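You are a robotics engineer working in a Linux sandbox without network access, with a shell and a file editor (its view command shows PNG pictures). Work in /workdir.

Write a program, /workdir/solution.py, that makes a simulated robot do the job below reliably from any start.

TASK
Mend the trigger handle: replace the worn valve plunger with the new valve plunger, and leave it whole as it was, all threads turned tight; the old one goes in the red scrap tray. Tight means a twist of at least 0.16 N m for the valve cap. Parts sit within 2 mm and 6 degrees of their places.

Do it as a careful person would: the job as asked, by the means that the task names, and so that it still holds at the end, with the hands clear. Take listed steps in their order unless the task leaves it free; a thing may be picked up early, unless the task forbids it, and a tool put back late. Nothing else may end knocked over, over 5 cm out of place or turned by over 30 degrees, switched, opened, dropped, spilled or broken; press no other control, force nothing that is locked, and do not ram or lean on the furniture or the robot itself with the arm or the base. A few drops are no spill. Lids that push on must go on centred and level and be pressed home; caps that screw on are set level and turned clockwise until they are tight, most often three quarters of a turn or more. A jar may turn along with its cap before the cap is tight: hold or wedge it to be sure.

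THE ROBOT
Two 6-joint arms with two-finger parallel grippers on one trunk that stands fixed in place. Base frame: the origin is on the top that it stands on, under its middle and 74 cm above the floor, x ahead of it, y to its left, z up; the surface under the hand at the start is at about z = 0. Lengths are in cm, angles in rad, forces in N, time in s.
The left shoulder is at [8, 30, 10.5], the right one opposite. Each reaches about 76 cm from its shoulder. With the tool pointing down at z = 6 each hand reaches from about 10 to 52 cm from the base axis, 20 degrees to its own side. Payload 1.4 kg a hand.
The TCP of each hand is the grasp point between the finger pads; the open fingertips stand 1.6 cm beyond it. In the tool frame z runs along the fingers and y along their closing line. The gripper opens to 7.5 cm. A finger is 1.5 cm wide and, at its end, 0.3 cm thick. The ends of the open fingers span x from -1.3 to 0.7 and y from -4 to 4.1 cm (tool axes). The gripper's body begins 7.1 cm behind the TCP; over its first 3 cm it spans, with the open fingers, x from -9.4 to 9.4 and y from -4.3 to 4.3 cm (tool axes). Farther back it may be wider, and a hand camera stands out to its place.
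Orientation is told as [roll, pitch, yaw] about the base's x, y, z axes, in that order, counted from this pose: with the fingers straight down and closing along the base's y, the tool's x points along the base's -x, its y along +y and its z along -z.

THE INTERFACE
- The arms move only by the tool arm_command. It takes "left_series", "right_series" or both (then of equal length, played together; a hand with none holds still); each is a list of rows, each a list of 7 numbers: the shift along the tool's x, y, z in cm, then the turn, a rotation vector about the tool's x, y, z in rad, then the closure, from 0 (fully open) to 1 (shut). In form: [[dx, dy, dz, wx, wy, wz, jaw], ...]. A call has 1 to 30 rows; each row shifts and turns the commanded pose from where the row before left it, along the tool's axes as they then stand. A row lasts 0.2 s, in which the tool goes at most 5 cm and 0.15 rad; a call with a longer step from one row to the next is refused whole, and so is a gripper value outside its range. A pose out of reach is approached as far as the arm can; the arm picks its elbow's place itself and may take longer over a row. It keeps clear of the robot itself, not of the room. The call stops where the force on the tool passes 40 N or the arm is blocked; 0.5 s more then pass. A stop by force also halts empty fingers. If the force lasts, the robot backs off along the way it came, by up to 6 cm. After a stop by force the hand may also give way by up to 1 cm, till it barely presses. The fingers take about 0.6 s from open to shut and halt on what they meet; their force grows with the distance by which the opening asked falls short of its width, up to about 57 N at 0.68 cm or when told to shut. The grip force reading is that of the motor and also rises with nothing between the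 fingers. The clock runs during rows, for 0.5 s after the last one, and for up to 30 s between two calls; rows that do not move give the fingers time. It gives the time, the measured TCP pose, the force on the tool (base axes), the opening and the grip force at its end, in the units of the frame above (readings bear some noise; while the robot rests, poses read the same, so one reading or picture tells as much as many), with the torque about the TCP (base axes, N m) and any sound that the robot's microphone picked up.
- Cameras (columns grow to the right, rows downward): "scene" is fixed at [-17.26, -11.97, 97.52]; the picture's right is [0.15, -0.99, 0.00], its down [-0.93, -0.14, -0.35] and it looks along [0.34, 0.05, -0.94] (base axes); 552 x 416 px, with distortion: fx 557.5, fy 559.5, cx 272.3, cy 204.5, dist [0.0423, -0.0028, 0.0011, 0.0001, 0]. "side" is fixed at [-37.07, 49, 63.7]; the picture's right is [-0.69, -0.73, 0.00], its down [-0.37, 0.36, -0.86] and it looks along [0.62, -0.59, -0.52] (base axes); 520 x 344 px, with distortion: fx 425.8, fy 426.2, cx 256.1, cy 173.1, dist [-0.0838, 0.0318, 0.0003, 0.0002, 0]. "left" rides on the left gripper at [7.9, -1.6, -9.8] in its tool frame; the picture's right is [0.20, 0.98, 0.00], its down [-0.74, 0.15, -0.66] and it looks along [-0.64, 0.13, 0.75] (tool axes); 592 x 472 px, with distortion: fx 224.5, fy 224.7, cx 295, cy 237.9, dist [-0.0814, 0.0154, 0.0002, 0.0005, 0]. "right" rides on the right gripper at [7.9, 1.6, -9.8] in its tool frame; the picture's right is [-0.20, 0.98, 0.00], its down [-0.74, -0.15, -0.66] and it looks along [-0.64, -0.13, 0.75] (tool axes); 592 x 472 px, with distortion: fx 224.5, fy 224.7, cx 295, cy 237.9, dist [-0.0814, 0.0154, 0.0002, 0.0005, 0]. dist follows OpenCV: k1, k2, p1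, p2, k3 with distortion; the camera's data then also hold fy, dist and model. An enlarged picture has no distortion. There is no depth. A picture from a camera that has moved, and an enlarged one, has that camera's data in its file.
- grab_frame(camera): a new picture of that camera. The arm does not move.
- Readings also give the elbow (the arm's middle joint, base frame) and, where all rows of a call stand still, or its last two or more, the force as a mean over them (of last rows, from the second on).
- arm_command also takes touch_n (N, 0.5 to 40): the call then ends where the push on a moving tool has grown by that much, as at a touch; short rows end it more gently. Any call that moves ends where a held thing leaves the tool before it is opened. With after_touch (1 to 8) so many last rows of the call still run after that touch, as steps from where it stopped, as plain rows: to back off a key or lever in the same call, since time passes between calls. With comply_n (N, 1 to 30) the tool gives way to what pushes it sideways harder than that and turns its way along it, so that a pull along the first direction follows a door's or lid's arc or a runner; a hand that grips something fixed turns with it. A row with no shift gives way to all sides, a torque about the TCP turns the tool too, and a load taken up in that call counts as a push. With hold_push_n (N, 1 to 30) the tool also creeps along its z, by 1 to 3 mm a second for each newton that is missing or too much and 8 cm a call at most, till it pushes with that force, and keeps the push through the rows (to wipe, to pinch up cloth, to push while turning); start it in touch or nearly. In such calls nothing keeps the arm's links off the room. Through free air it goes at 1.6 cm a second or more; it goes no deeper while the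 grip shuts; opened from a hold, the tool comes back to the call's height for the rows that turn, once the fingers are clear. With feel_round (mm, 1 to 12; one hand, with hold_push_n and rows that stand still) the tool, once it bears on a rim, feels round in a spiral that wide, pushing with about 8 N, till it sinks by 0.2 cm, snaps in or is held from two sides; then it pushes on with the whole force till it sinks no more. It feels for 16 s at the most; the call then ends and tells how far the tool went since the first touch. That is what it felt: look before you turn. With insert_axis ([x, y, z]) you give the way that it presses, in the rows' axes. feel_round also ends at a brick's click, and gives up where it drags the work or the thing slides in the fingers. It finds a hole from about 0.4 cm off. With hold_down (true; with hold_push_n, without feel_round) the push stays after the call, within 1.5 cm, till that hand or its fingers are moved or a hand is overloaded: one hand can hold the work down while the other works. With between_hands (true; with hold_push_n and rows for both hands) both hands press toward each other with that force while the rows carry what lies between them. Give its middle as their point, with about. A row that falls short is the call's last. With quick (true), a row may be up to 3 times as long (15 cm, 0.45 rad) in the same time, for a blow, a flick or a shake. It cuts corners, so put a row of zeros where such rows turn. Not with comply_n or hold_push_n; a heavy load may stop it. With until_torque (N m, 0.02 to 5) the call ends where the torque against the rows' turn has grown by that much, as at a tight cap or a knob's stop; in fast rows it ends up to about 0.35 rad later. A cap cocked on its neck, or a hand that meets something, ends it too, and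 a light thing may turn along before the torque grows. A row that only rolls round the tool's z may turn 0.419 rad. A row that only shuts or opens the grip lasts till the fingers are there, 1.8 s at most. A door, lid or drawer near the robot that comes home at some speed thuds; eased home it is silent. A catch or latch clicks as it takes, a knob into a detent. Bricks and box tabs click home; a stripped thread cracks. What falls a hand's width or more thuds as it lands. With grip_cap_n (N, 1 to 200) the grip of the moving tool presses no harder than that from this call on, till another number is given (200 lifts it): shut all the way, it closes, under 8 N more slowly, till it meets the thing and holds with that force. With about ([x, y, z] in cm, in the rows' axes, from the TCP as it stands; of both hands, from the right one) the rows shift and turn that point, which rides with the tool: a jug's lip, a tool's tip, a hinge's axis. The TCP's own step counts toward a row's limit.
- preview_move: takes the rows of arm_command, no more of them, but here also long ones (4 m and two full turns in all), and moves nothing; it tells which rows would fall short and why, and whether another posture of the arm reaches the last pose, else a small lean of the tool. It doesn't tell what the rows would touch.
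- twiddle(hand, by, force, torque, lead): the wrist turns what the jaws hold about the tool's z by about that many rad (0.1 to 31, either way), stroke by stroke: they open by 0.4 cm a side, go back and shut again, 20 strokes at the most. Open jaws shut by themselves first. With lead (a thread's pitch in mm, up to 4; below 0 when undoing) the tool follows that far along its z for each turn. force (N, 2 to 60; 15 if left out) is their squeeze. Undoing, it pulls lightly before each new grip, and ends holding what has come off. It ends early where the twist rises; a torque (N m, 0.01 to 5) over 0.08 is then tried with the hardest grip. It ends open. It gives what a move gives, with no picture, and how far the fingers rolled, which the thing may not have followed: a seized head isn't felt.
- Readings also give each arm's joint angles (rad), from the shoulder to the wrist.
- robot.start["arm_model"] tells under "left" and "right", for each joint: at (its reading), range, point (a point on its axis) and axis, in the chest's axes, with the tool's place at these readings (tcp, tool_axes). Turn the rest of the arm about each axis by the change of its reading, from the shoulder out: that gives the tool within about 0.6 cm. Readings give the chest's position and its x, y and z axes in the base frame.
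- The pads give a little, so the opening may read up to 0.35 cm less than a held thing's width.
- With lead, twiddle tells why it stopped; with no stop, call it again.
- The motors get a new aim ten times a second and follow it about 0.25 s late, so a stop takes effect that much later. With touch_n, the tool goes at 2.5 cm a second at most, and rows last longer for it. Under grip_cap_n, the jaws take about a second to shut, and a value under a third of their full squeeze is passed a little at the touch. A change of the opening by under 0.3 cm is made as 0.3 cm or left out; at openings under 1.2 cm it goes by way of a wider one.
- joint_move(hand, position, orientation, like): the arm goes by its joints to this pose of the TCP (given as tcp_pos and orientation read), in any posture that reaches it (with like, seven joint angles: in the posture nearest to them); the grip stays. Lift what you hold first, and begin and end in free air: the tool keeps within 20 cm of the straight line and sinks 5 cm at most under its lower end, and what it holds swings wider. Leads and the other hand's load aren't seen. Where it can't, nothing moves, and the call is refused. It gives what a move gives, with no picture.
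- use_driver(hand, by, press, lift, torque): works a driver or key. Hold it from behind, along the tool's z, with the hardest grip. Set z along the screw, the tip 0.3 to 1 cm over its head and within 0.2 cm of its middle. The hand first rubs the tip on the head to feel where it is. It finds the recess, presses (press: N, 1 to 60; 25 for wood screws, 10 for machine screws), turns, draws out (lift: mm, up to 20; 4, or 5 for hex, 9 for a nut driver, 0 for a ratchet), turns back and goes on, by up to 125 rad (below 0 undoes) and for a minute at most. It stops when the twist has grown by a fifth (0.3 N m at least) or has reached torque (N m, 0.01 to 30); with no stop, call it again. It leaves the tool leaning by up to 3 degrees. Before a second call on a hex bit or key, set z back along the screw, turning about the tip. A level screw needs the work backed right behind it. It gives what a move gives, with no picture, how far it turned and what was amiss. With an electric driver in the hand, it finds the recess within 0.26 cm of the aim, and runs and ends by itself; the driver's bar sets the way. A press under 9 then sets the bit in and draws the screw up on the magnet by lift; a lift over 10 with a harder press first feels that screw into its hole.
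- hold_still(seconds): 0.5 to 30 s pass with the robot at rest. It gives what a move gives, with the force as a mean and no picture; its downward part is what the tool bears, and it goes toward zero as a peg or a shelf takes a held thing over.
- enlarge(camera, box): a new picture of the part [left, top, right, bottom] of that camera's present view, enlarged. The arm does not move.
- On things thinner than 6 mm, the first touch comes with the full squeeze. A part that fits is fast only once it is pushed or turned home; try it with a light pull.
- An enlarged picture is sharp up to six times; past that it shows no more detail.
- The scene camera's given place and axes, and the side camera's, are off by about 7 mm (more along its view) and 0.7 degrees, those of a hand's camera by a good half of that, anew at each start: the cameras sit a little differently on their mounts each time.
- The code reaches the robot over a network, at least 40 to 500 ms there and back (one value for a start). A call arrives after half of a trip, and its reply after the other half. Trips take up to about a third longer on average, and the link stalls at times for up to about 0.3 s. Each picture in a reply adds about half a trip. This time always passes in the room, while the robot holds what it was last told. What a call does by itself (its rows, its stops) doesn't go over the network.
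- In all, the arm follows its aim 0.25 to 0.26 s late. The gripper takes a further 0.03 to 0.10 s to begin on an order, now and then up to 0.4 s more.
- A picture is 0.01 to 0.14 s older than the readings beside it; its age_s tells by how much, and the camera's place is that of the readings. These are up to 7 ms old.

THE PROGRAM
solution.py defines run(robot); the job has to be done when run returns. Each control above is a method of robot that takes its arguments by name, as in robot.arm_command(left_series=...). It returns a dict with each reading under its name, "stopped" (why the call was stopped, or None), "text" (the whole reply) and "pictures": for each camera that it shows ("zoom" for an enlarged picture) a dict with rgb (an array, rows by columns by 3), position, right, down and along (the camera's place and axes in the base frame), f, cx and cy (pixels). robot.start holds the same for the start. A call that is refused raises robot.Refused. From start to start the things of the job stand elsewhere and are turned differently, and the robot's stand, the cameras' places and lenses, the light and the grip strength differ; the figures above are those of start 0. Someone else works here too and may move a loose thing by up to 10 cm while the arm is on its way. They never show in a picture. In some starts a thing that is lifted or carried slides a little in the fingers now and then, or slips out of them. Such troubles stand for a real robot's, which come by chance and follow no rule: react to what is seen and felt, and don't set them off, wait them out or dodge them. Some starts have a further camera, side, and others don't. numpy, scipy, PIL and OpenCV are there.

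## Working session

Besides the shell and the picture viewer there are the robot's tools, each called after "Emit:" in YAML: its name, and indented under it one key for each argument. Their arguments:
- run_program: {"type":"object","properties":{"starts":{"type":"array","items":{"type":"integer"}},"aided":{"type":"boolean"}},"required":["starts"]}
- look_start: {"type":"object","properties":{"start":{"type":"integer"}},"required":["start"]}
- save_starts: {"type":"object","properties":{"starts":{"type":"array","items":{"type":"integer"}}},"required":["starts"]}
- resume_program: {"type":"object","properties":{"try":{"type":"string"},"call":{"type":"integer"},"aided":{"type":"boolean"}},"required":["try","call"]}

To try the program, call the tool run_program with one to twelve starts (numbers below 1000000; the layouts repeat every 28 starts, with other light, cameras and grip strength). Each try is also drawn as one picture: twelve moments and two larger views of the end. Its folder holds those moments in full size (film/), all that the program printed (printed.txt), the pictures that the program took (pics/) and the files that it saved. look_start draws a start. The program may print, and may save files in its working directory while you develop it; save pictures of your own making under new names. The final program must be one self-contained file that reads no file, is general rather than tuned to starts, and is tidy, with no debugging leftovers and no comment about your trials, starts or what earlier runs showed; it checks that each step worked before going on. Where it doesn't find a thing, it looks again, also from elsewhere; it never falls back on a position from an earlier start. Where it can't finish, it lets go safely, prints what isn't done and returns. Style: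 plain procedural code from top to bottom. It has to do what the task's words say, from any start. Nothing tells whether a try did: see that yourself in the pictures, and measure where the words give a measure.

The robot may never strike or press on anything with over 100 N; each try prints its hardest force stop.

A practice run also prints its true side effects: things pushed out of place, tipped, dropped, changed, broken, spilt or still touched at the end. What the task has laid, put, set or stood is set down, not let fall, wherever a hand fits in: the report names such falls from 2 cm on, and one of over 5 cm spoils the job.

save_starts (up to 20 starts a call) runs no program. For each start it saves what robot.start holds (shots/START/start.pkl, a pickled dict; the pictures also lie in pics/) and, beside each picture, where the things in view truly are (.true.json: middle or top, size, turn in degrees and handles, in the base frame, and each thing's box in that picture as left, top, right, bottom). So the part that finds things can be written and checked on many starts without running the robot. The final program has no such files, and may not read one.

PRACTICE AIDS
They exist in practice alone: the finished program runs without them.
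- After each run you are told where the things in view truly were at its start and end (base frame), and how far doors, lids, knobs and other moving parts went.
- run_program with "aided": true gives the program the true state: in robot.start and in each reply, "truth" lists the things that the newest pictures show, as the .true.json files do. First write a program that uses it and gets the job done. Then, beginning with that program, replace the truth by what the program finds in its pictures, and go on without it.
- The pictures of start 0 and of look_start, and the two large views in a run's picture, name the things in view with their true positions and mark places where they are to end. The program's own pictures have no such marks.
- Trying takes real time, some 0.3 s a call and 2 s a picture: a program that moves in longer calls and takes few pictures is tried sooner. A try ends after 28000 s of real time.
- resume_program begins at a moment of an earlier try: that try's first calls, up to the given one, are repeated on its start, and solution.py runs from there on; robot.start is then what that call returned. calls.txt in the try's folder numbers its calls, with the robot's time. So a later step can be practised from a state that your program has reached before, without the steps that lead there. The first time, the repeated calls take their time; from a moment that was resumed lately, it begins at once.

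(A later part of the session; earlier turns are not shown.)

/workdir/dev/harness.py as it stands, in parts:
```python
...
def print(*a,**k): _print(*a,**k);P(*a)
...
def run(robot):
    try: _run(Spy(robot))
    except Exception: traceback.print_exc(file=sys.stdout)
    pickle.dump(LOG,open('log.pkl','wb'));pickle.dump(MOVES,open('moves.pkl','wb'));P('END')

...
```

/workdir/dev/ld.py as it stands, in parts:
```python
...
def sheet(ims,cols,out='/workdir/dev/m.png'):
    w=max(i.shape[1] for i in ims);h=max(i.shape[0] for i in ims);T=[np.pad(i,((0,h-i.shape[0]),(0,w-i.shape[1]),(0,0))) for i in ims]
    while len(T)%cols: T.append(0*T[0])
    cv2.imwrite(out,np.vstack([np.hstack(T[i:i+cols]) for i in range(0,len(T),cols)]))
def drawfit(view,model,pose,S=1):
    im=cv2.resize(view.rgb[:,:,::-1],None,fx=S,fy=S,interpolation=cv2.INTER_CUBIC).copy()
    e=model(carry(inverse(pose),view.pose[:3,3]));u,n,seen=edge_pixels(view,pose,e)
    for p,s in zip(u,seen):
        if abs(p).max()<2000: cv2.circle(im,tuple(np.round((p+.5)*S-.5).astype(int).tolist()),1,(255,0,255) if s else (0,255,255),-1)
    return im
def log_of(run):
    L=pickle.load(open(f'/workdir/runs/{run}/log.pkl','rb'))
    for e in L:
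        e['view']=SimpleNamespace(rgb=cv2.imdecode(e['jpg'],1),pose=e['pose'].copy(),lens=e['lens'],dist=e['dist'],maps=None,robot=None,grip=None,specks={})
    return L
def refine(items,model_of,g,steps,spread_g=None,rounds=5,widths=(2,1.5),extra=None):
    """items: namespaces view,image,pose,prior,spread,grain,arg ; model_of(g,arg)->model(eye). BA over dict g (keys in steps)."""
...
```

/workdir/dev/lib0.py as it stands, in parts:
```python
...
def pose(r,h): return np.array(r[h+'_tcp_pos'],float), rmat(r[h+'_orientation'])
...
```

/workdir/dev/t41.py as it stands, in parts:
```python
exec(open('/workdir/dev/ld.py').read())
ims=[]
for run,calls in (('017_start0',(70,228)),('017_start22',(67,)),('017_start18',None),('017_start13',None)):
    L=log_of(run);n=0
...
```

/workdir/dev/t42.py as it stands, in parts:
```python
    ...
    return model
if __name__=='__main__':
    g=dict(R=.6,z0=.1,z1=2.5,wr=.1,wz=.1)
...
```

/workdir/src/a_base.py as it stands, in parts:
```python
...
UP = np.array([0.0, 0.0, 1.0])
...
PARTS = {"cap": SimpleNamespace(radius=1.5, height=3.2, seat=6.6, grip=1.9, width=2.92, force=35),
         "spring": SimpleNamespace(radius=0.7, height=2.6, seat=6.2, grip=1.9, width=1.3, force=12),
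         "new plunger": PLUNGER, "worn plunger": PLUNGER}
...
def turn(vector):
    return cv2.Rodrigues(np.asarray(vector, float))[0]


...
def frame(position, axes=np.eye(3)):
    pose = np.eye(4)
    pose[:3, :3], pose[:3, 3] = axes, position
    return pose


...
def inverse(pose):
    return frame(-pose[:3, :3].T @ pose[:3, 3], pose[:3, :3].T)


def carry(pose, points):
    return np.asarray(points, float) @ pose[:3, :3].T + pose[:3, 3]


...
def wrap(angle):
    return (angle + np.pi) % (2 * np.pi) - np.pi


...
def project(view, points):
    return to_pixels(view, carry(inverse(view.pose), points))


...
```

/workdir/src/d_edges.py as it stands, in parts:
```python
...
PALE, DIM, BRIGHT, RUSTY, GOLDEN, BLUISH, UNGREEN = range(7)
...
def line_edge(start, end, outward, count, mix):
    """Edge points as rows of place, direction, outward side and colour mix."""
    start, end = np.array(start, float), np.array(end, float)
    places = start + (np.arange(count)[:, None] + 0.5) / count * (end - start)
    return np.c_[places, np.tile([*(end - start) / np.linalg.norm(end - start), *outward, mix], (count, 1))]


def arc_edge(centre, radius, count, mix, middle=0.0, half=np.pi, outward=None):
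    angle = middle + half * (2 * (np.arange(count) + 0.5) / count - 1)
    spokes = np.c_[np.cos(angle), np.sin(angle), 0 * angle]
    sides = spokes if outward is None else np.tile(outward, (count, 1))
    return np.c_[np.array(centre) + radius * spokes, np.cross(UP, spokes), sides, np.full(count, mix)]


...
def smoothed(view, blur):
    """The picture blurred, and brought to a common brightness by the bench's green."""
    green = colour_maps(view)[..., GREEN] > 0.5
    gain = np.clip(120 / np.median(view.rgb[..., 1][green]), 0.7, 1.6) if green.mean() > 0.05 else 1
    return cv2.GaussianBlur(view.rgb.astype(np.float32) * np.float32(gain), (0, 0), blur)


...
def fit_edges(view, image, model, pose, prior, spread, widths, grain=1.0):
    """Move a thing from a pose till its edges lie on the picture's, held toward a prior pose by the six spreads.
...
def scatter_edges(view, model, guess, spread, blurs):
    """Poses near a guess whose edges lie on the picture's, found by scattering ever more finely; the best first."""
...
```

View /workdir/dev/m.png

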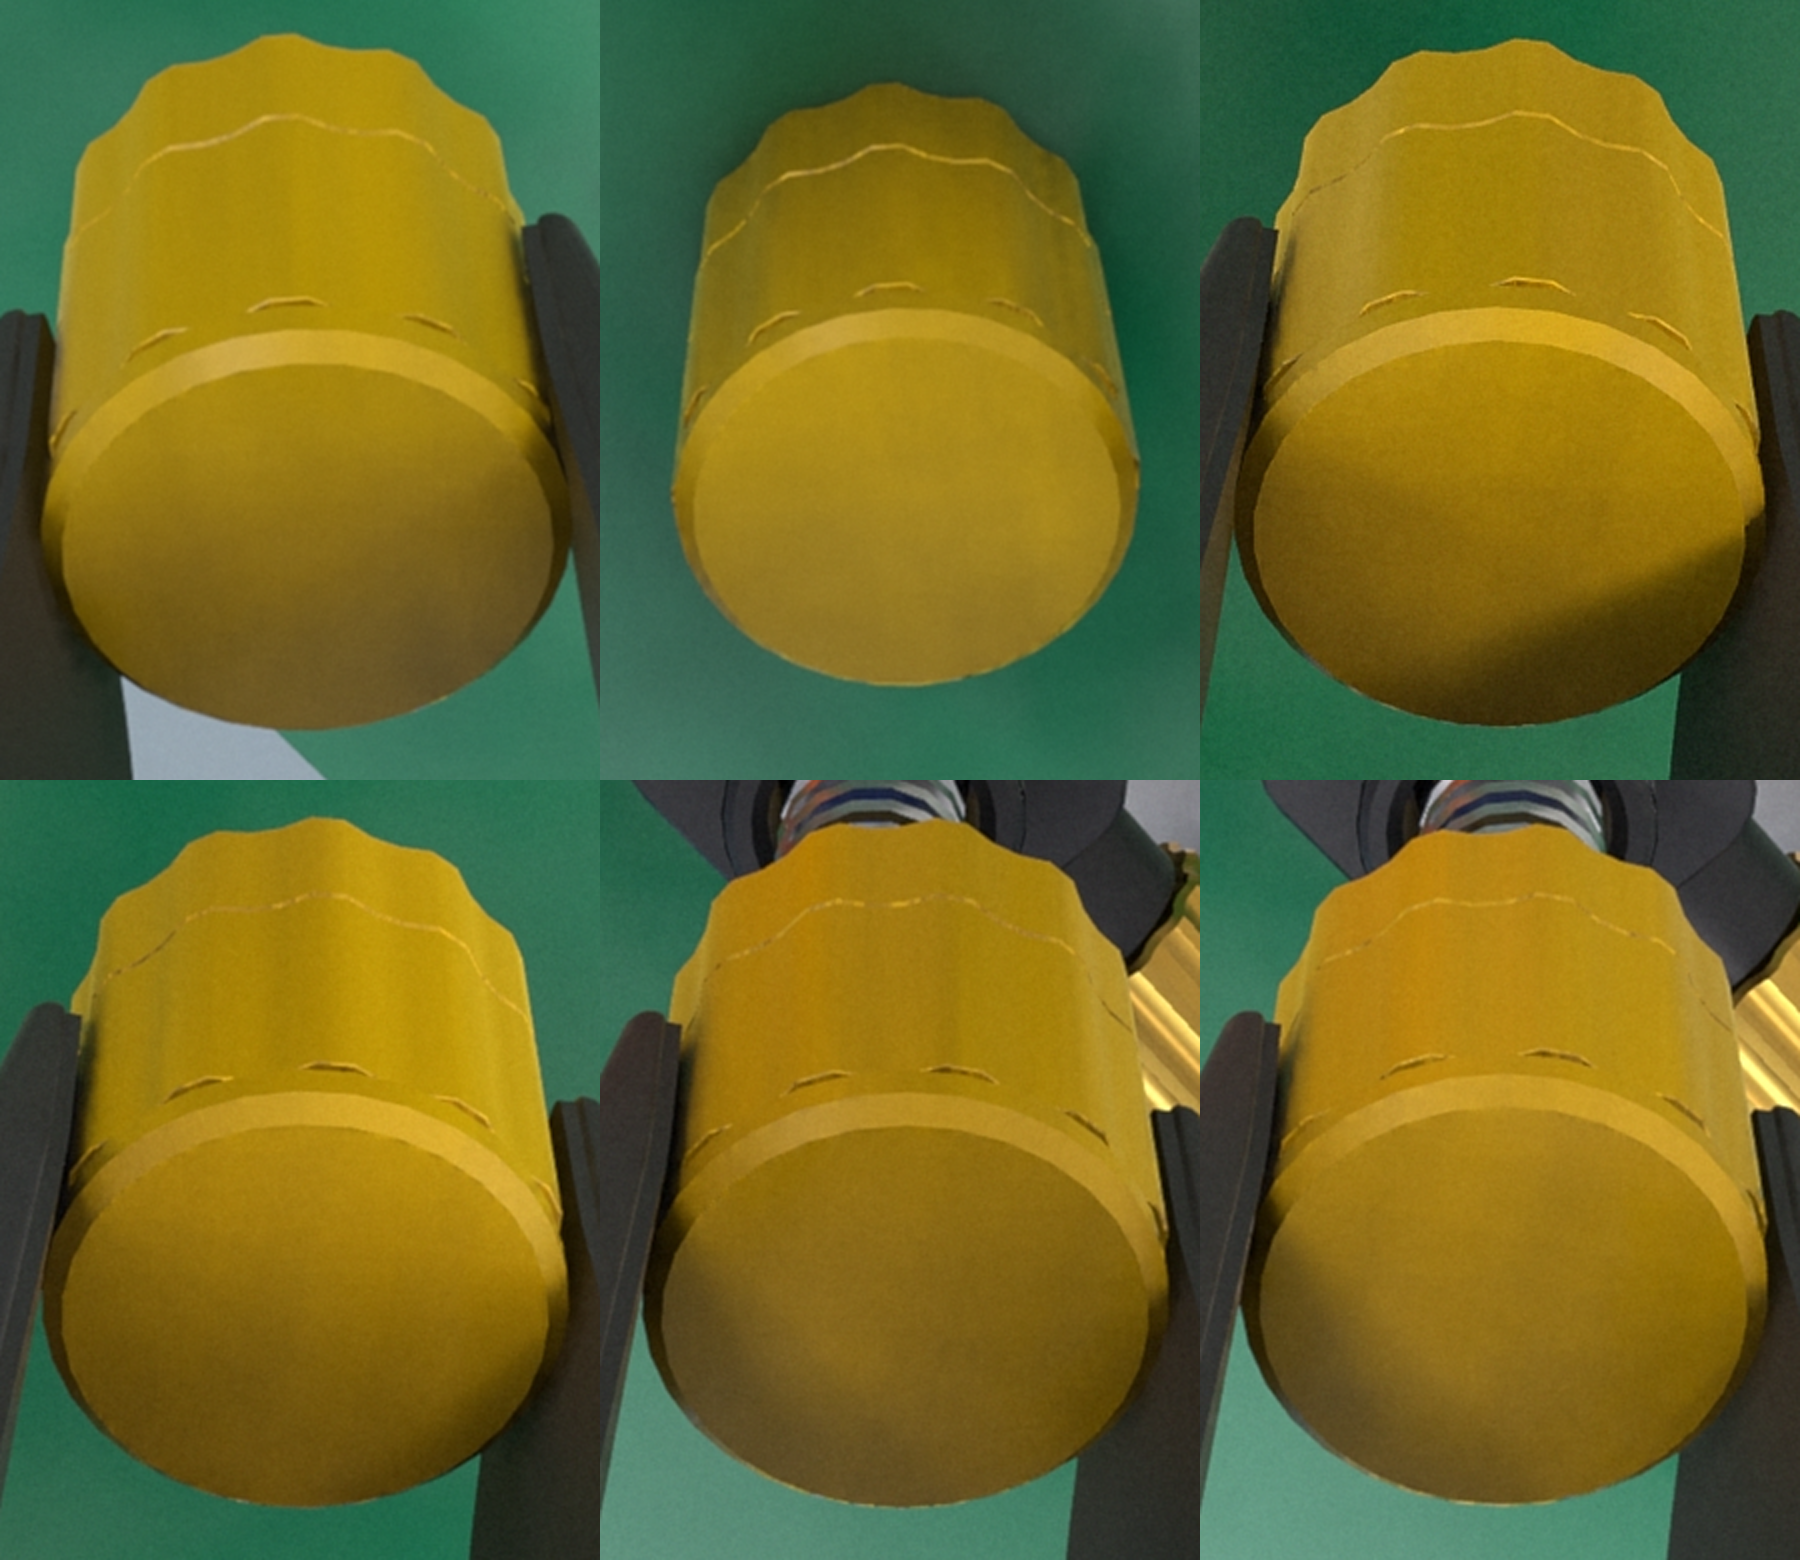

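```bash
cd /workdir && cat > dev/t44.py <<'E'
exec(open('/workdir/dev/ld.py').read())
def unit(v): return v/np.linalg.norm(v,axis=-1,keepdims=True)
def spring_model(g,arg=None):
    def model(eye):
        def wire(g):
            turns=np.arange(129)/16;spokes=np.c_[np.cos(2*np.pi*turns),np.sin(2*np.pi*turns),0*turns]
            corners=g['R']*spokes+np.outer(np.interp(turns,[0,1,7,8],[g['z0'],g['za'],2.6-g['za'],2.6-g['z0']]),UP)
            places=np.stack([np.interp(np.arange(.125,128,.25),np.arange(129),c) for c in corners.T],1)
            along=np.repeat(unit(np.diff(corners,axis=0)),4,0);across=unit(np.cross(along,places-eye))
            half=g['w']*np.maximum(abs((across*np.cross(along,UP)).sum(1)),abs(across[:,2]))
            return places,along,across,half
        def edges(g):
            places,along,across,half=wire(g)
            return np.vstack([np.c_[places+s*half[:,None]*across,along,s*across,np.full(512,UNGREEN)][::2] for s in(1,-1)])
        E=edges(GS);places,_,_,half=wire(GS)
        rays=unit(E[:,:3]+.02*E[:,6:9]-eye);apart=np.square(places-eye).sum(1)-np.square(rays@(places-eye).T)
        return edges(g)[(apart>half**2).all(1)]
    return model
def cap_model(g,arg=None):
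    def model(eye):
        toward=np.arctan2(eye[1],eye[0]);angle=np.arange(144)*np.pi/72
        def rim(g): return (g['r0']+g['a']*np.cos(12*angle))[:,None]*np.c_[np.cos(angle),np.sin(angle),0*angle]
        r=rim(g);along=unit(np.roll(r,-1,0)-np.roll(r,1,0));foot=np.c_[r+g['zf']*UP,along,np.cross(along,UP),np.full(144,GOLDEN)]
        edges=[foot[abs(wrap(angle-toward))<1.1],arc_edge(3.2*UP,g['rt'],36,GOLDEN,toward+np.pi,1.0),arc_edge(g['zc']*UP,g['rc'],40,BRIGHT,toward,1.0),arc_edge(3.2*UP,g['ri'],24,DIM,toward,1.0)]
        r0=rim(GC);side=wrap(np.arctan2(r0[:,1]-eye[1],r0[:,0]-eye[0])-toward-np.pi)
        for i in(side.argmin(),side.argmax()): edges.append(line_edge(r[i]+.9*UP,r[i]+2.6*UP,unit(r[i]),12,GOLDEN))
        return np.vstack(edges)
    return model
GS=dict(R=.61,w=.09,z0=.02,za=.22);GC=dict(r0=1.45,a=.05,zf=0.,rt=1.35,rc=1.45,zc=3.08,ri=1.34)
def fitp(v,model,guess,spread,phases,period,grain):
    image=smoothed(v,1.0);sp=np.array([*spread,period/phases/2]);best=None
    for ph in np.arange(phases)*period/phases:
        g=guess@frame([0,0,0],turn(ph*UP))
        for tr in scatter_edges(v,model,g,sp,BL)[:1]:
            r=fit_edges(v,image,model,tr,g,sp,(4,3,2),grain);r.prior=g;r.spread=sp
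            if best is None or r.fitting>best.fitting: best=r
    return best
BL=(10,6,4,2.5,2)
if __name__=='__main__':
    name=sys.argv[1];items=[];ims=[]
    mo,g,phases,period=(spring_model,GS,10,2*np.pi) if name=='spring' else (cap_model,GC,3,np.pi/6)
    for run in('017_start13','017_start0','017_start18','017_start22'):
        for e in log_of(run):
            for f in e.get('fits',[]):
                if f['name']!=name: continue
                v=e['view'];v.grip=(e['camera'],e['gap']);t0=time.time();guess=f['guess']
                sp=np.array(f['spread'])*([2,1,2,1,1.5] if e['held'] else 1)
                r=fitp(v,mo(g),guess,sp,phases,period,1.3);t=e['truth'].get('valve '+name,{})
                h=inverse(e['tool'])@r.pose
                print(run[4:],e['tag'][-12:],e['call'],f'{r.share:.2f} {r.fitting}',carry(r.pose,PARTS[name].height/2*UP),np.degrees(r.pose[:2,2]).round(1),t.get('centre'),t.get('tilt'),'hold',h[:3,3],np.degrees(h[:2,2]).round(1),'sd',np.sqrt(np.diag(r.doubt))[[0,2,4]]*[1,1,57],round(time.time()-t0,1),flush=True)
                items.append(SimpleNamespace(view=v,image=smoothed(v,1.0),pose=r.pose,prior=r.prior,spread=r.spread,grain=1.3,arg=None,e=e,run=run))
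                R=130 if name=='spring' else 195;c=project(v,carry(r.pose,PARTS[name].height*.55*UP)).astype(int);im=drawfit(v,mo(g),r.pose);ims.append(im[max(c[1]-R,0):c[1]+R,c[0]-int(.8*R):c[0]+int(.8*R)])
    sheet(ims[:32],8 if name=='spring' else 6);pickle.dump(items,open(f'dev/I_{name}.pkl','wb'))
E
python dev/t44.py spring
```

```text
start13 lve/close_on 94 0.64 78 [ 39.21 -24.08  10.46] [-0.8  0.2] [39.3, -24.3, 10.4] 1 hold [-0.05 -0.03  2.91] [0.6 0.3] sd [0.01 0.02 0.19] 2.1
start13 park 97 0.77 88 [ 22.06 -20.15   6.91] [-1.9  1.6] [22.2, -20.4, 6.9] 4 hold [-0.03 -0.01  2.88] [0.8 0.3] sd [0.01 0.02 0.19] 1.6
start13 _bench/sight 166 0.65 42 [ 21.97 -19.94   1.09] [ 1. -1.] [22.2, -20.4, 1.3] 0 hold [0.02 0.28 8.61] [-0.  -1.4] sd [0.03 0.11 0.23] 1.3
start13 _bench/sight 168 0.56 85 [ 22.22 -19.96   1.34] [ 0.7 -0.9] [22.2, -20.4, 1.3] 0 hold [-0.17 -0.39  3.6 ] [ 0.8 -0.8] sd [0.02 0.03 0.21] 2.2
start13 nch/close_on 173 0.81 95 [ 22.11 -20.06   6.69] [ 0.2 -0.8] [22.2, -20.3, 6.6] 1 hold [0.38 0.   2.51] [1.1 0. ] sd [0.01 0.02 0.14] 2.0
start13 insert 175 0.37 56 [ 39.15 -24.18   9.98] [7.1 3.2] [38.6, -24.6, 11.2] 4 hold [-0.33 -0.18  3.57] [-3.1 -0.2] sd [0.03 0.04 0.23] 1.3
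start13 insert 193 0.65 64 [ 38.41 -24.44  11.29] [3.8 2.5] [38.5, -24.7, 11.2] 5 hold [ 0.31 -0.04  2.57] [1.2 0.7] sd [0.02 0.03 0.16] 1.2
start13 insert 212 0.21 23 [ 39.21 -23.99  10.53] [4.3 0.8] [38.7, -24.0, 11.0] 4 hold [-0.4  -0.18  3.05] [1.8 2.9] sd [0.02 0.05 0.51] 1.2
start13 insert 229 0.20 21 [ 39.08 -24.16  11.24] [ 2.1 -2.5] [38.7, -24.1, 11.4] 4 hold [-0.25 -0.12  2.73] [ 2.9 -0.9] sd [0.02 0.04 0.37] 1.2
start0 lve/close_on 88 0.68 97 [ 14.23 -19.79  10.34] [-0.2 -0.1] [14.5, -20.1, 10.3] 0 hold [0.   0.   2.88] [0.6 0.2] sd [0.01 0.02 0.16] 2.1
start0 park 91 0.75 106 [ 24.06 -45.87   6.62] [0.8 0. ] [24.4, -45.5, 6.4] 2 hold [0.02 0.   2.86] [0.7 0.4] sd [0.01 0.02 0.14] 2.2
start0 _bench/sight 163 0.67 44 [ 24.25 -46.26   1.26] [0.2 0.9] [24.3, -45.7, 1.3] 0 hold [-0.11  0.01  8.56] [-0.4  0.4] sd [0.03 0.1  0.2 ] 1.3
start0 _bench/sight 165 0.72 91 [ 24.08 -46.11   1.47] [-0.3  1.6] [24.3, -45.7, 1.3] 0 hold [ 0.41 -0.06  3.82] [1.1 0.9] sd [0.01 0.03 0.13] 2.3
start0 nch/close_on 170 0.79 106 [ 24.07 -46.23   6.92] [-1.   1.8] [24.3, -45.8, 6.7] 1 hold [ 0.21 -0.01  2.42] [1.5 0.6] sd [0.01 0.02 0.14] 2.2
start0 insert 172 0.71 95 [ 14.18 -19.98  10.91] [-0.8 -0.7] [14.4, -20.3, 11.0] 1 hold [ 0.2  -0.01  2.42] [1.5 0.5] sd [0.01 0.02 0.15] 2.3
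start0 insert 190 0.69 85 [ 14.15 -19.97  11.  ] [-0.5 -1.3] [14.4, -20.2, 11.0] 2 hold [ 0.19 -0.01  2.38] [2.8 0.4] sd [0.01 0.02 0.25] 2.0
start0 insert 204 0.28 35 [ 14.24 -19.83  10.62] [ 2.2 -3. ] [14.4, -20.2, 11.1] 10 hold [-0.07  0.05  2.7 ] [ 3.1 -2.6] sd [0.01 0.03 0.3 ] 1.8
start18 lve/close_on 91 0.58 76 [39.07 24.19 10.38] [-0.9  0.3] [39.3, 24.4, 10.3] 0 hold [-0.17  0.03  2.59] [1.6 0.3] sd [0.02 0.03 0.21] 2.1
start18 park 94 0.77 96 [27.84 33.73  6.58] [ 2.  -0.2] [27.8, 33.8, 6.6] 3 hold [-0.22  0.05  2.61] [1.7 0.2] sd [0.01 0.02 0.16] 1.7
start18 _bench/sight 169 0.67 47 [27.9  33.86  1.13] [-0.6 -0.4] [27.6, 33.8, 1.3] 0 hold [ 0.01 -0.01  8.58] [0.6 0. ] sd [0.04 0.11 0.29] 1.2
start18 _bench/sight 171 0.77 95 [27.96 33.81  1.26] [-0.9 -0.6] [27.6, 33.8, 1.3] 0 hold [ 0.19 -0.03  4.11] [ 0.4 -0.4] sd [0.02 0.03 0.19] 1.8
start18 nch/close_on 175 0.79 97 [28.08 34.03  6.78] [-1.5 -0.7] [27.9, 34.1, 6.8] 1 hold [-0.1   0.07  2.64] [ 1.1 -0.4] sd [0.01 0.02 0.14] 1.9
start18 insert 177 0.61 78 [38.8  23.94 10.62] [-1.8  0.7] [38.9, 24.1, 10.6] 1 hold [-0.02  0.03  2.59] [0.9 0.1] sd [0.02 0.02 0.2 ] 1.8
start22 lve/close_on 85 0.77 88 [14.42 19.74 10.46] [-0.7  0.6] [14.5, 19.9, 10.4] 0 hold [-0.1   0.04  2.85] [ 1.3 -0.1] sd [0.01 0.02 0.18] 1.9
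start22 park 89 0.59 70 [21.97 47.95  6.9 ] [-0.5  0.1] [22.0, 47.8, 7.4] 1 hold [-0.1   0.04  2.81] [1.2 0.1] sd [0.01 0.02 0.14] 1.8
start22 _bench/sight 158 0.64 43 [22.21 47.99  0.62] [-0.9  0.7] [22.1, 47.8, 1.3] 0 hold [-0.09 -0.37  8.24] [-0.2  1.5] sd [0.04 0.1  0.27] 1.2
start22 _bench/sight 160 0.76 108 [22.21 47.87  0.68] [-0.5  0.6] [22.1, 47.8, 1.3] 0 hold [ 0.32 -0.26  4.04] [-0.7  1. ] sd [0.01 0.02 0.12] 1.9
start22 nch/close_on 169 0.78 105 [22.04 47.87  5.92] [ 0.1 -0.2] [22.0, 47.8, 6.4] 1 hold [0.06 0.04 2.74] [ 0.1 -0.1] sd [0.   0.02 0.18] 2.0
start22 insert 171 0.78 101 [14.32 19.79 10.63] [-0.9  0.7] [14.5, 20.0, 10.7] 1 hold [0.04 0.04 2.84] [ 0.  -0.2] sd [0.01 0.02 0.17] 2.0
```

View /workdir/dev/m.png

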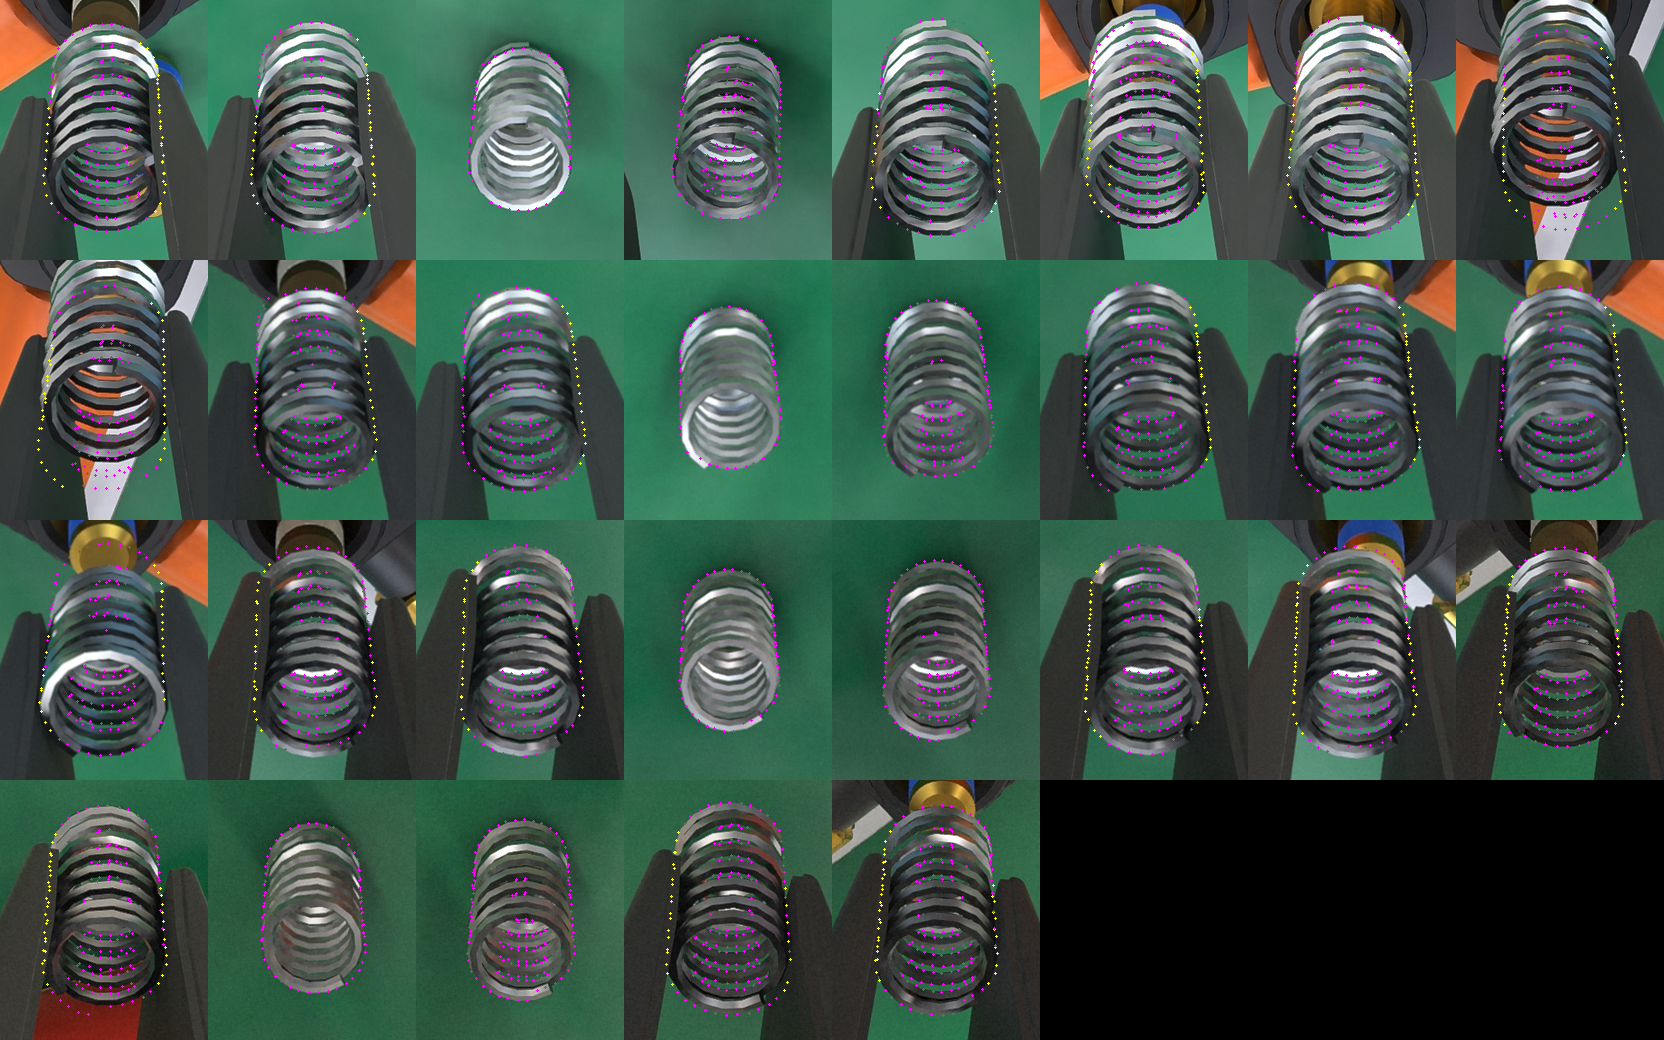

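```bash
cd /workdir && python dev/t44.py cap; cat > dev/t45.py <<'E'
__name__='x';exec(open('/workdir/dev/t44.py').read())
name=sys.argv[1];items=pickle.load(open(f'dev/I_{name}.pkl','rb'))
for d in items: d.least=.55
if name=='spring':
    g=refine(items,spring_model,dict(GS),dict(w=.02,z0=.1,za=.1),4,)  if 0 else refine(items,spring_model,dict(GS),dict(w=.02,z0=.1,za=.1),rounds=4,widths=(2,))
else:
    g=refine(items,cap_model,dict(GC),dict(r0=.1,a=.05,rt=.1,rc=.1,zc=.1,ri=.1),rounds=5,widths=(2,))
for d in items:
    e=d.e;t=e['truth'].get('valve '+name,{});h=inverse(e['tool'])@d.pose
    print(d.run[4:],e['tag'][-12:],e['call'],f'{d.fit.share:.2f}',carry(d.pose,PARTS[name].height/2*UP),np.degrees(d.pose[:2,2]).round(1),t.get('centre'),t.get('tilt'),'hold',h[:3,3],np.degrees(h[:2,2]).round(1))
E
python dev/t45.py cap; python dev/t45.py spring | head -7
```

```text
start13 unscrew 69 0.76 123 [ 39.17 -24.12  11.33] [-0.   0.5] [39.3, -24.4, 11.2] 1 hold [-0.02  0.02  2.79] [-0.5 -0.2] sd [0.01 0.02 0.07] 0.4
start13 park 72 0.77 124 [11.95 -8.    6.95] [0.6 0.3] [12.2, -8.1, 6.5] 1 hold [-0.02  0.02  2.79] [-0.5 -0.1] sd [0.01 0.02 0.07] 0.4
start0 unscrew 66 0.90 145 [ 14.29 -19.62  11.1 ] [0.2 0.9] [14.5, -19.8, 11.1] 0 hold [-0.06  0.01  2.76] [-0.3 -0.1] sd [0.01 0.02 0.07] 0.4
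start0 park 70 0.83 134 [ -2.52 -50.8    7.64] [-0.1  0.8] [-2.0, -50.2, 7.2] 1 hold [-0.05  0.02  2.76] [-0.3 -0.1] sd [0.01 0.02 0.07] 0.4
start0 _bench/sight 226 0.70 122 [ -1.97 -49.76   2.28] [0.6 1.5] [-1.5, -49.1, 1.6] 0 hold [ 1.26 -0.11  8.73] [-1.   0.3] sd [0.01 0.03 0.07] 0.4
start0 _bench/sight 228 0.79 138 [ -1.96 -49.75   2.04] [0.5 1.3] [-1.5, -49.1, 1.6] 0 hold [-0.06 -0.04  4.03] [1.4 0.2] sd [0.01 0.02 0.07] 0.4
start0 nch/close_on 238 0.85 139 [ -2.   -49.66   7.19] [0.1 1.1] [-1.5, -49.1, 6.7] 0 hold [0.05 0.02 2.83] [ 1.1 -0.2] sd [0.01 0.02 0.07] 0.4
start0 insert 241 0.81 132 [ 13.91 -19.64  11.25] [ 0.6 -0.6] [14.2, -19.9, 11.2] 2 hold [0.05 0.01 2.84] [ 1.1 -0.1] sd [0.01 0.02 0.07] 0.4
start0 insert 261 0.87 136 [ 14.31 -19.85  11.3 ] [-1.2 -1.3] [14.6, -20.1, 11.3] 3 hold [0.01 0.01 2.83] [ 1.9 -0.2] sd [0.01 0.02 0.07] 0.4
start18 unscrew 68 0.86 140 [38.93 24.11 10.92] [ 0.8 -0.6] [39.1, 24.3, 10.8] 1 hold [-0.04  0.07  2.84] [ 0.2 -0.6] sd [0.01 0.02 0.07] 0.4
start18 park 71 0.78 127 [18.08  6.14  6.79] [-0.2  0.1] [18.2, 6.4, 6.9] 0 hold [-0.05  0.07  2.84] [ 0.3 -0.6] sd [0.01 0.02 0.07] 0.5
start18 _bench/sight 200 0.73 127 [17.88  6.36  1.66] [-0.4 -0.1] [18.0, 6.4, 1.6] 0 hold [0.08 0.34 7.55] [ 0.7 -0.7] sd [0.01 0.03 0.08] 0.4
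start18 _bench/sight 202 0.78 137 [18.06  6.23  1.45] [-0.6 -0.1] [18.0, 6.4, 1.6] 0 hold [-0.17  0.05  4.11] [ 0.2 -0.6] sd [0.01 0.03 0.08] 0.4
start18 nch/close_on 209 0.80 130 [18.1   6.32  6.4 ] [-0.2 -0.6] [18.2, 6.5, 6.5] 0 hold [0.01 0.07 2.88] [-0.1 -0.5] sd [0.01 0.02 0.07] 0.4
start18 insert 211 0.72 117 [39.21 24.28 11.21] [1.  0.2] [39.5, 24.6, 11.1] 2 hold [0.02 0.06 2.85] [-0.  -0.5] sd [0.01 0.02 0.07] 0.5
start18 insert 235 0.78 126 [39.15 24.26 11.36] [-1.  -0.5] [39.4, 24.4, 11.2] 1 hold [-0.04  0.09  2.84] [ 2.5 -1.5] sd [0.01 0.02 0.07] 0.5
start22 unscrew 64 0.78 131 [14.41 19.84 11.1 ] [-0.2 -1.8] [14.6, 20.0, 11.0] 3 hold [-0.05  0.05  2.78] [ 1.2 -0.5] sd [0.01 0.02 0.07] 0.4
start22 park 67 0.83 141 [18.11  2.01  7.06] [-0.6  0.3] [18.4, 2.3, 7.0] 1 hold [-0.05  0.05  2.78] [ 1.2 -0.6] sd [0.01 0.02 0.07] 0.4
start22 _bench/sight 188 0.80 140 [17.88  2.1   1.92] [-0.   0.8] [18.2, 2.4, 1.6] 0 hold [ 0.43 -0.05  7.89] [ 0.6 -0.1] sd [0.01 0.03 0.07] 0.4
start22 _bench/sight 190 0.87 152 [17.98  2.05  1.75] [-0.3  0.7] [18.2, 2.4, 1.6] 0 hold [ 0.12 -0.13  4.23] [0.2 0. ] sd [0.   0.02 0.06] 0.4
start22 nch/close_on 199 0.90 145 [18.    2.22  6.53] [ 0.1 -0.6] [18.2, 2.4, 6.3] 1 hold [0.   0.03 2.85] [ 0.6 -0. ] sd [0.01 0.02 0.07] 0.4
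start22 insert 201 0.87 141 [14.27 19.86 11.17] [ 0.3 -0.3] [14.4, 20.0, 11.2] 1 hold [0.   0.03 2.85] [ 0.6 -0. ] sd [0.01 0.02 0.07] 0.4
0 22 0.801 maxstep 0.048
1 3 0.613 maxstep 0.051
2 20 0.708 maxstep 0.011
3 22 0.926 maxstep 0.01
4 22 0.926 maxstep 0.005
{'r0': 1.513, 'a': 0.041, 'zf': 0.0, 'rt': 1.422, 'rc': 1.506, 'zc': 3.078, 'ri': 1.376}
sd {'r0': 0.002, 'a': 0.0, 'rt': 0.004, 'rc': 0.003, 'zc': 0.005, 'ri': 0.003}
start13 unscrew 69 0.95 [ 39.2  -23.87  10.98] [0.  1.2] [39.3, -24.4, 11.2] 1 hold [-0.25 -0.03  3.14] [-1.2 -0.3]
start13 park 72 0.93 [12.06 -7.77  6.6 ] [0.9 0.9] [12.2, -8.1, 6.5] 1 hold [-0.25 -0.03  3.14] [-1.1 -0.3]
start0 unscrew 66 0.97 [ 14.14 -19.43  10.78] [-0.2  1.4] [14.5, -19.8, 11.1] 0 hold [-0.28 -0.02  3.08] [-0.9 -0.2]
start0 park 70 0.99 [ -2.67 -51.01   7.32] [-0.5  0.2] [-2.0, -50.2, 7.2] 1 hold [-0.28 -0.02  3.08] [-0.9 -0.2]
start0 _bench/sight 226 0.81 [ -2.13 -49.99   1.66] [0.3 1.1] [-1.5, -49.1, 1.6] 0 hold [ 1.03 -0.15  9.35] [-1.6  0.2]
start0 _bench/sight 228 0.91 [ -2.11 -49.97   1.65] [0.2 0.8] [-1.5, -49.1, 1.6] 0 hold [-0.31 -0.08  4.42] [0.9 0.1]
start0 nch/close_on 238 0.97 [ -2.15 -49.87   6.85] [-0.2  0.6] [-1.5, -49.1, 6.7] 0 hold [-0.18 -0.02  3.16] [ 0.5 -0.3]
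start0 insert 241 0.92 [ 14.11 -19.49  10.9 ] [ 1.1 -0.2] [14.2, -19.9, 11.2] 2 hold [-0.19 -0.02  3.18] [ 0.4 -0.2]
start0 insert 261 0.93 [ 14.51 -19.69  10.95] [-0.6 -1. ] [14.6, -20.1, 11.3] 3 hold [-0.23 -0.02  3.18] [ 1.3 -0.4]
start18 unscrew 68 0.98 [38.94 24.39 10.53] [0.7 0. ] [39.1, 24.3, 10.8] 1 hold [-0.3   0.12  3.23] [-0.4 -0.4]
start18 park 71 0.92 [18.1   5.87  6.4 ] [-0.  -0.6] [18.2, 6.4, 6.9] 0 hold [-0.29  0.12  3.22] [-0.3 -0.4]
start18 _bench/sight 200 0.82 [18.08  6.15  1.05] [ 0.  -0.5] [18.0, 6.4, 1.6] 0 hold [-0.19  0.42  8.16] [ 0.2 -0.4]
start18 _bench/sight 202 0.90 [18.23  6.02  1.02] [-0.1 -0.6] [18.0, 6.4, 1.6] 0 hold [-0.42  0.11  4.54] [-0.5 -0.3]
start18 nch/close_on 209 0.94 [18.27  6.12  6.02] [ 0.4 -1.1] [18.2, 6.5, 6.5] 0 hold [-0.24  0.12  3.26] [-0.8 -0.2]
start18 insert 211 0.89 [39.46 24.29 10.84] [1.7 0.3] [39.5, 24.6, 11.1] 2 hold [-0.21  0.11  3.21] [-0.7 -0.3]
start18 insert 235 0.90 [39.41 24.27 10.96] [-0.3 -0.5] [39.4, 24.4, 11.2] 1 hold [-0.29  0.15  3.22] [ 1.9 -1.4]
start22 unscrew 64 0.84 [14.58 20.02 10.77] [ 0.2 -1.3] [14.6, 20.0, 11.0] 3 hold [-0.27  0.09  3.11] [ 0.6 -0.4]
start22 park 67 0.96 [18.31  1.87  6.72] [-0.1  0.1] [18.4, 2.3, 7.0] 1 hold [-0.28  0.09  3.12] [ 0.6 -0.4]
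start22 _bench/sight 188 0.90 [18.02  1.89  1.36] [0.3 0.5] [18.2, 2.4, 1.6] 0 hold [ 0.19 -0.01  8.45] [0.1 0. ]
start22 _bench/sight 190 0.97 [18.11  1.84  1.36] [0.1 0.3] [18.2, 2.4, 1.6] 0 hold [-0.11 -0.1   4.62] [-0.4  0.2]
start22 nch/close_on 199 0.98 [18.13  2.02  6.18] [ 0.5 -1. ] [18.2, 2.4, 6.3] 1 hold [-0.22  0.07  3.18] [-0.   0.2]
start22 insert 201 0.99 [14.46 19.71 10.82] [ 0.8 -0.6] [14.4, 20.0, 11.2] 1 hold [-0.22  0.07  3.19] [0.  0.2]
0 25 0.697 maxstep 0.006
1 25 0.705 maxstep 0.003
2 24 0.7 maxstep 0.001
3 24 0.701 maxstep 0.0
{'R': 0.61, 'w': 0.08, 'z0': 0.019, 'za': 0.222}
sd {'w': 0.001, 'z0': 0.004, 'za': 0.004}
start13 lve/close_on 94 0.67 [ 39.2  -24.08  10.48] [-1.1  0.3] [39.3, -24.3, 10.4] 1 hold [-0.05 -0.03  2.89] [0.7 0.5]
```

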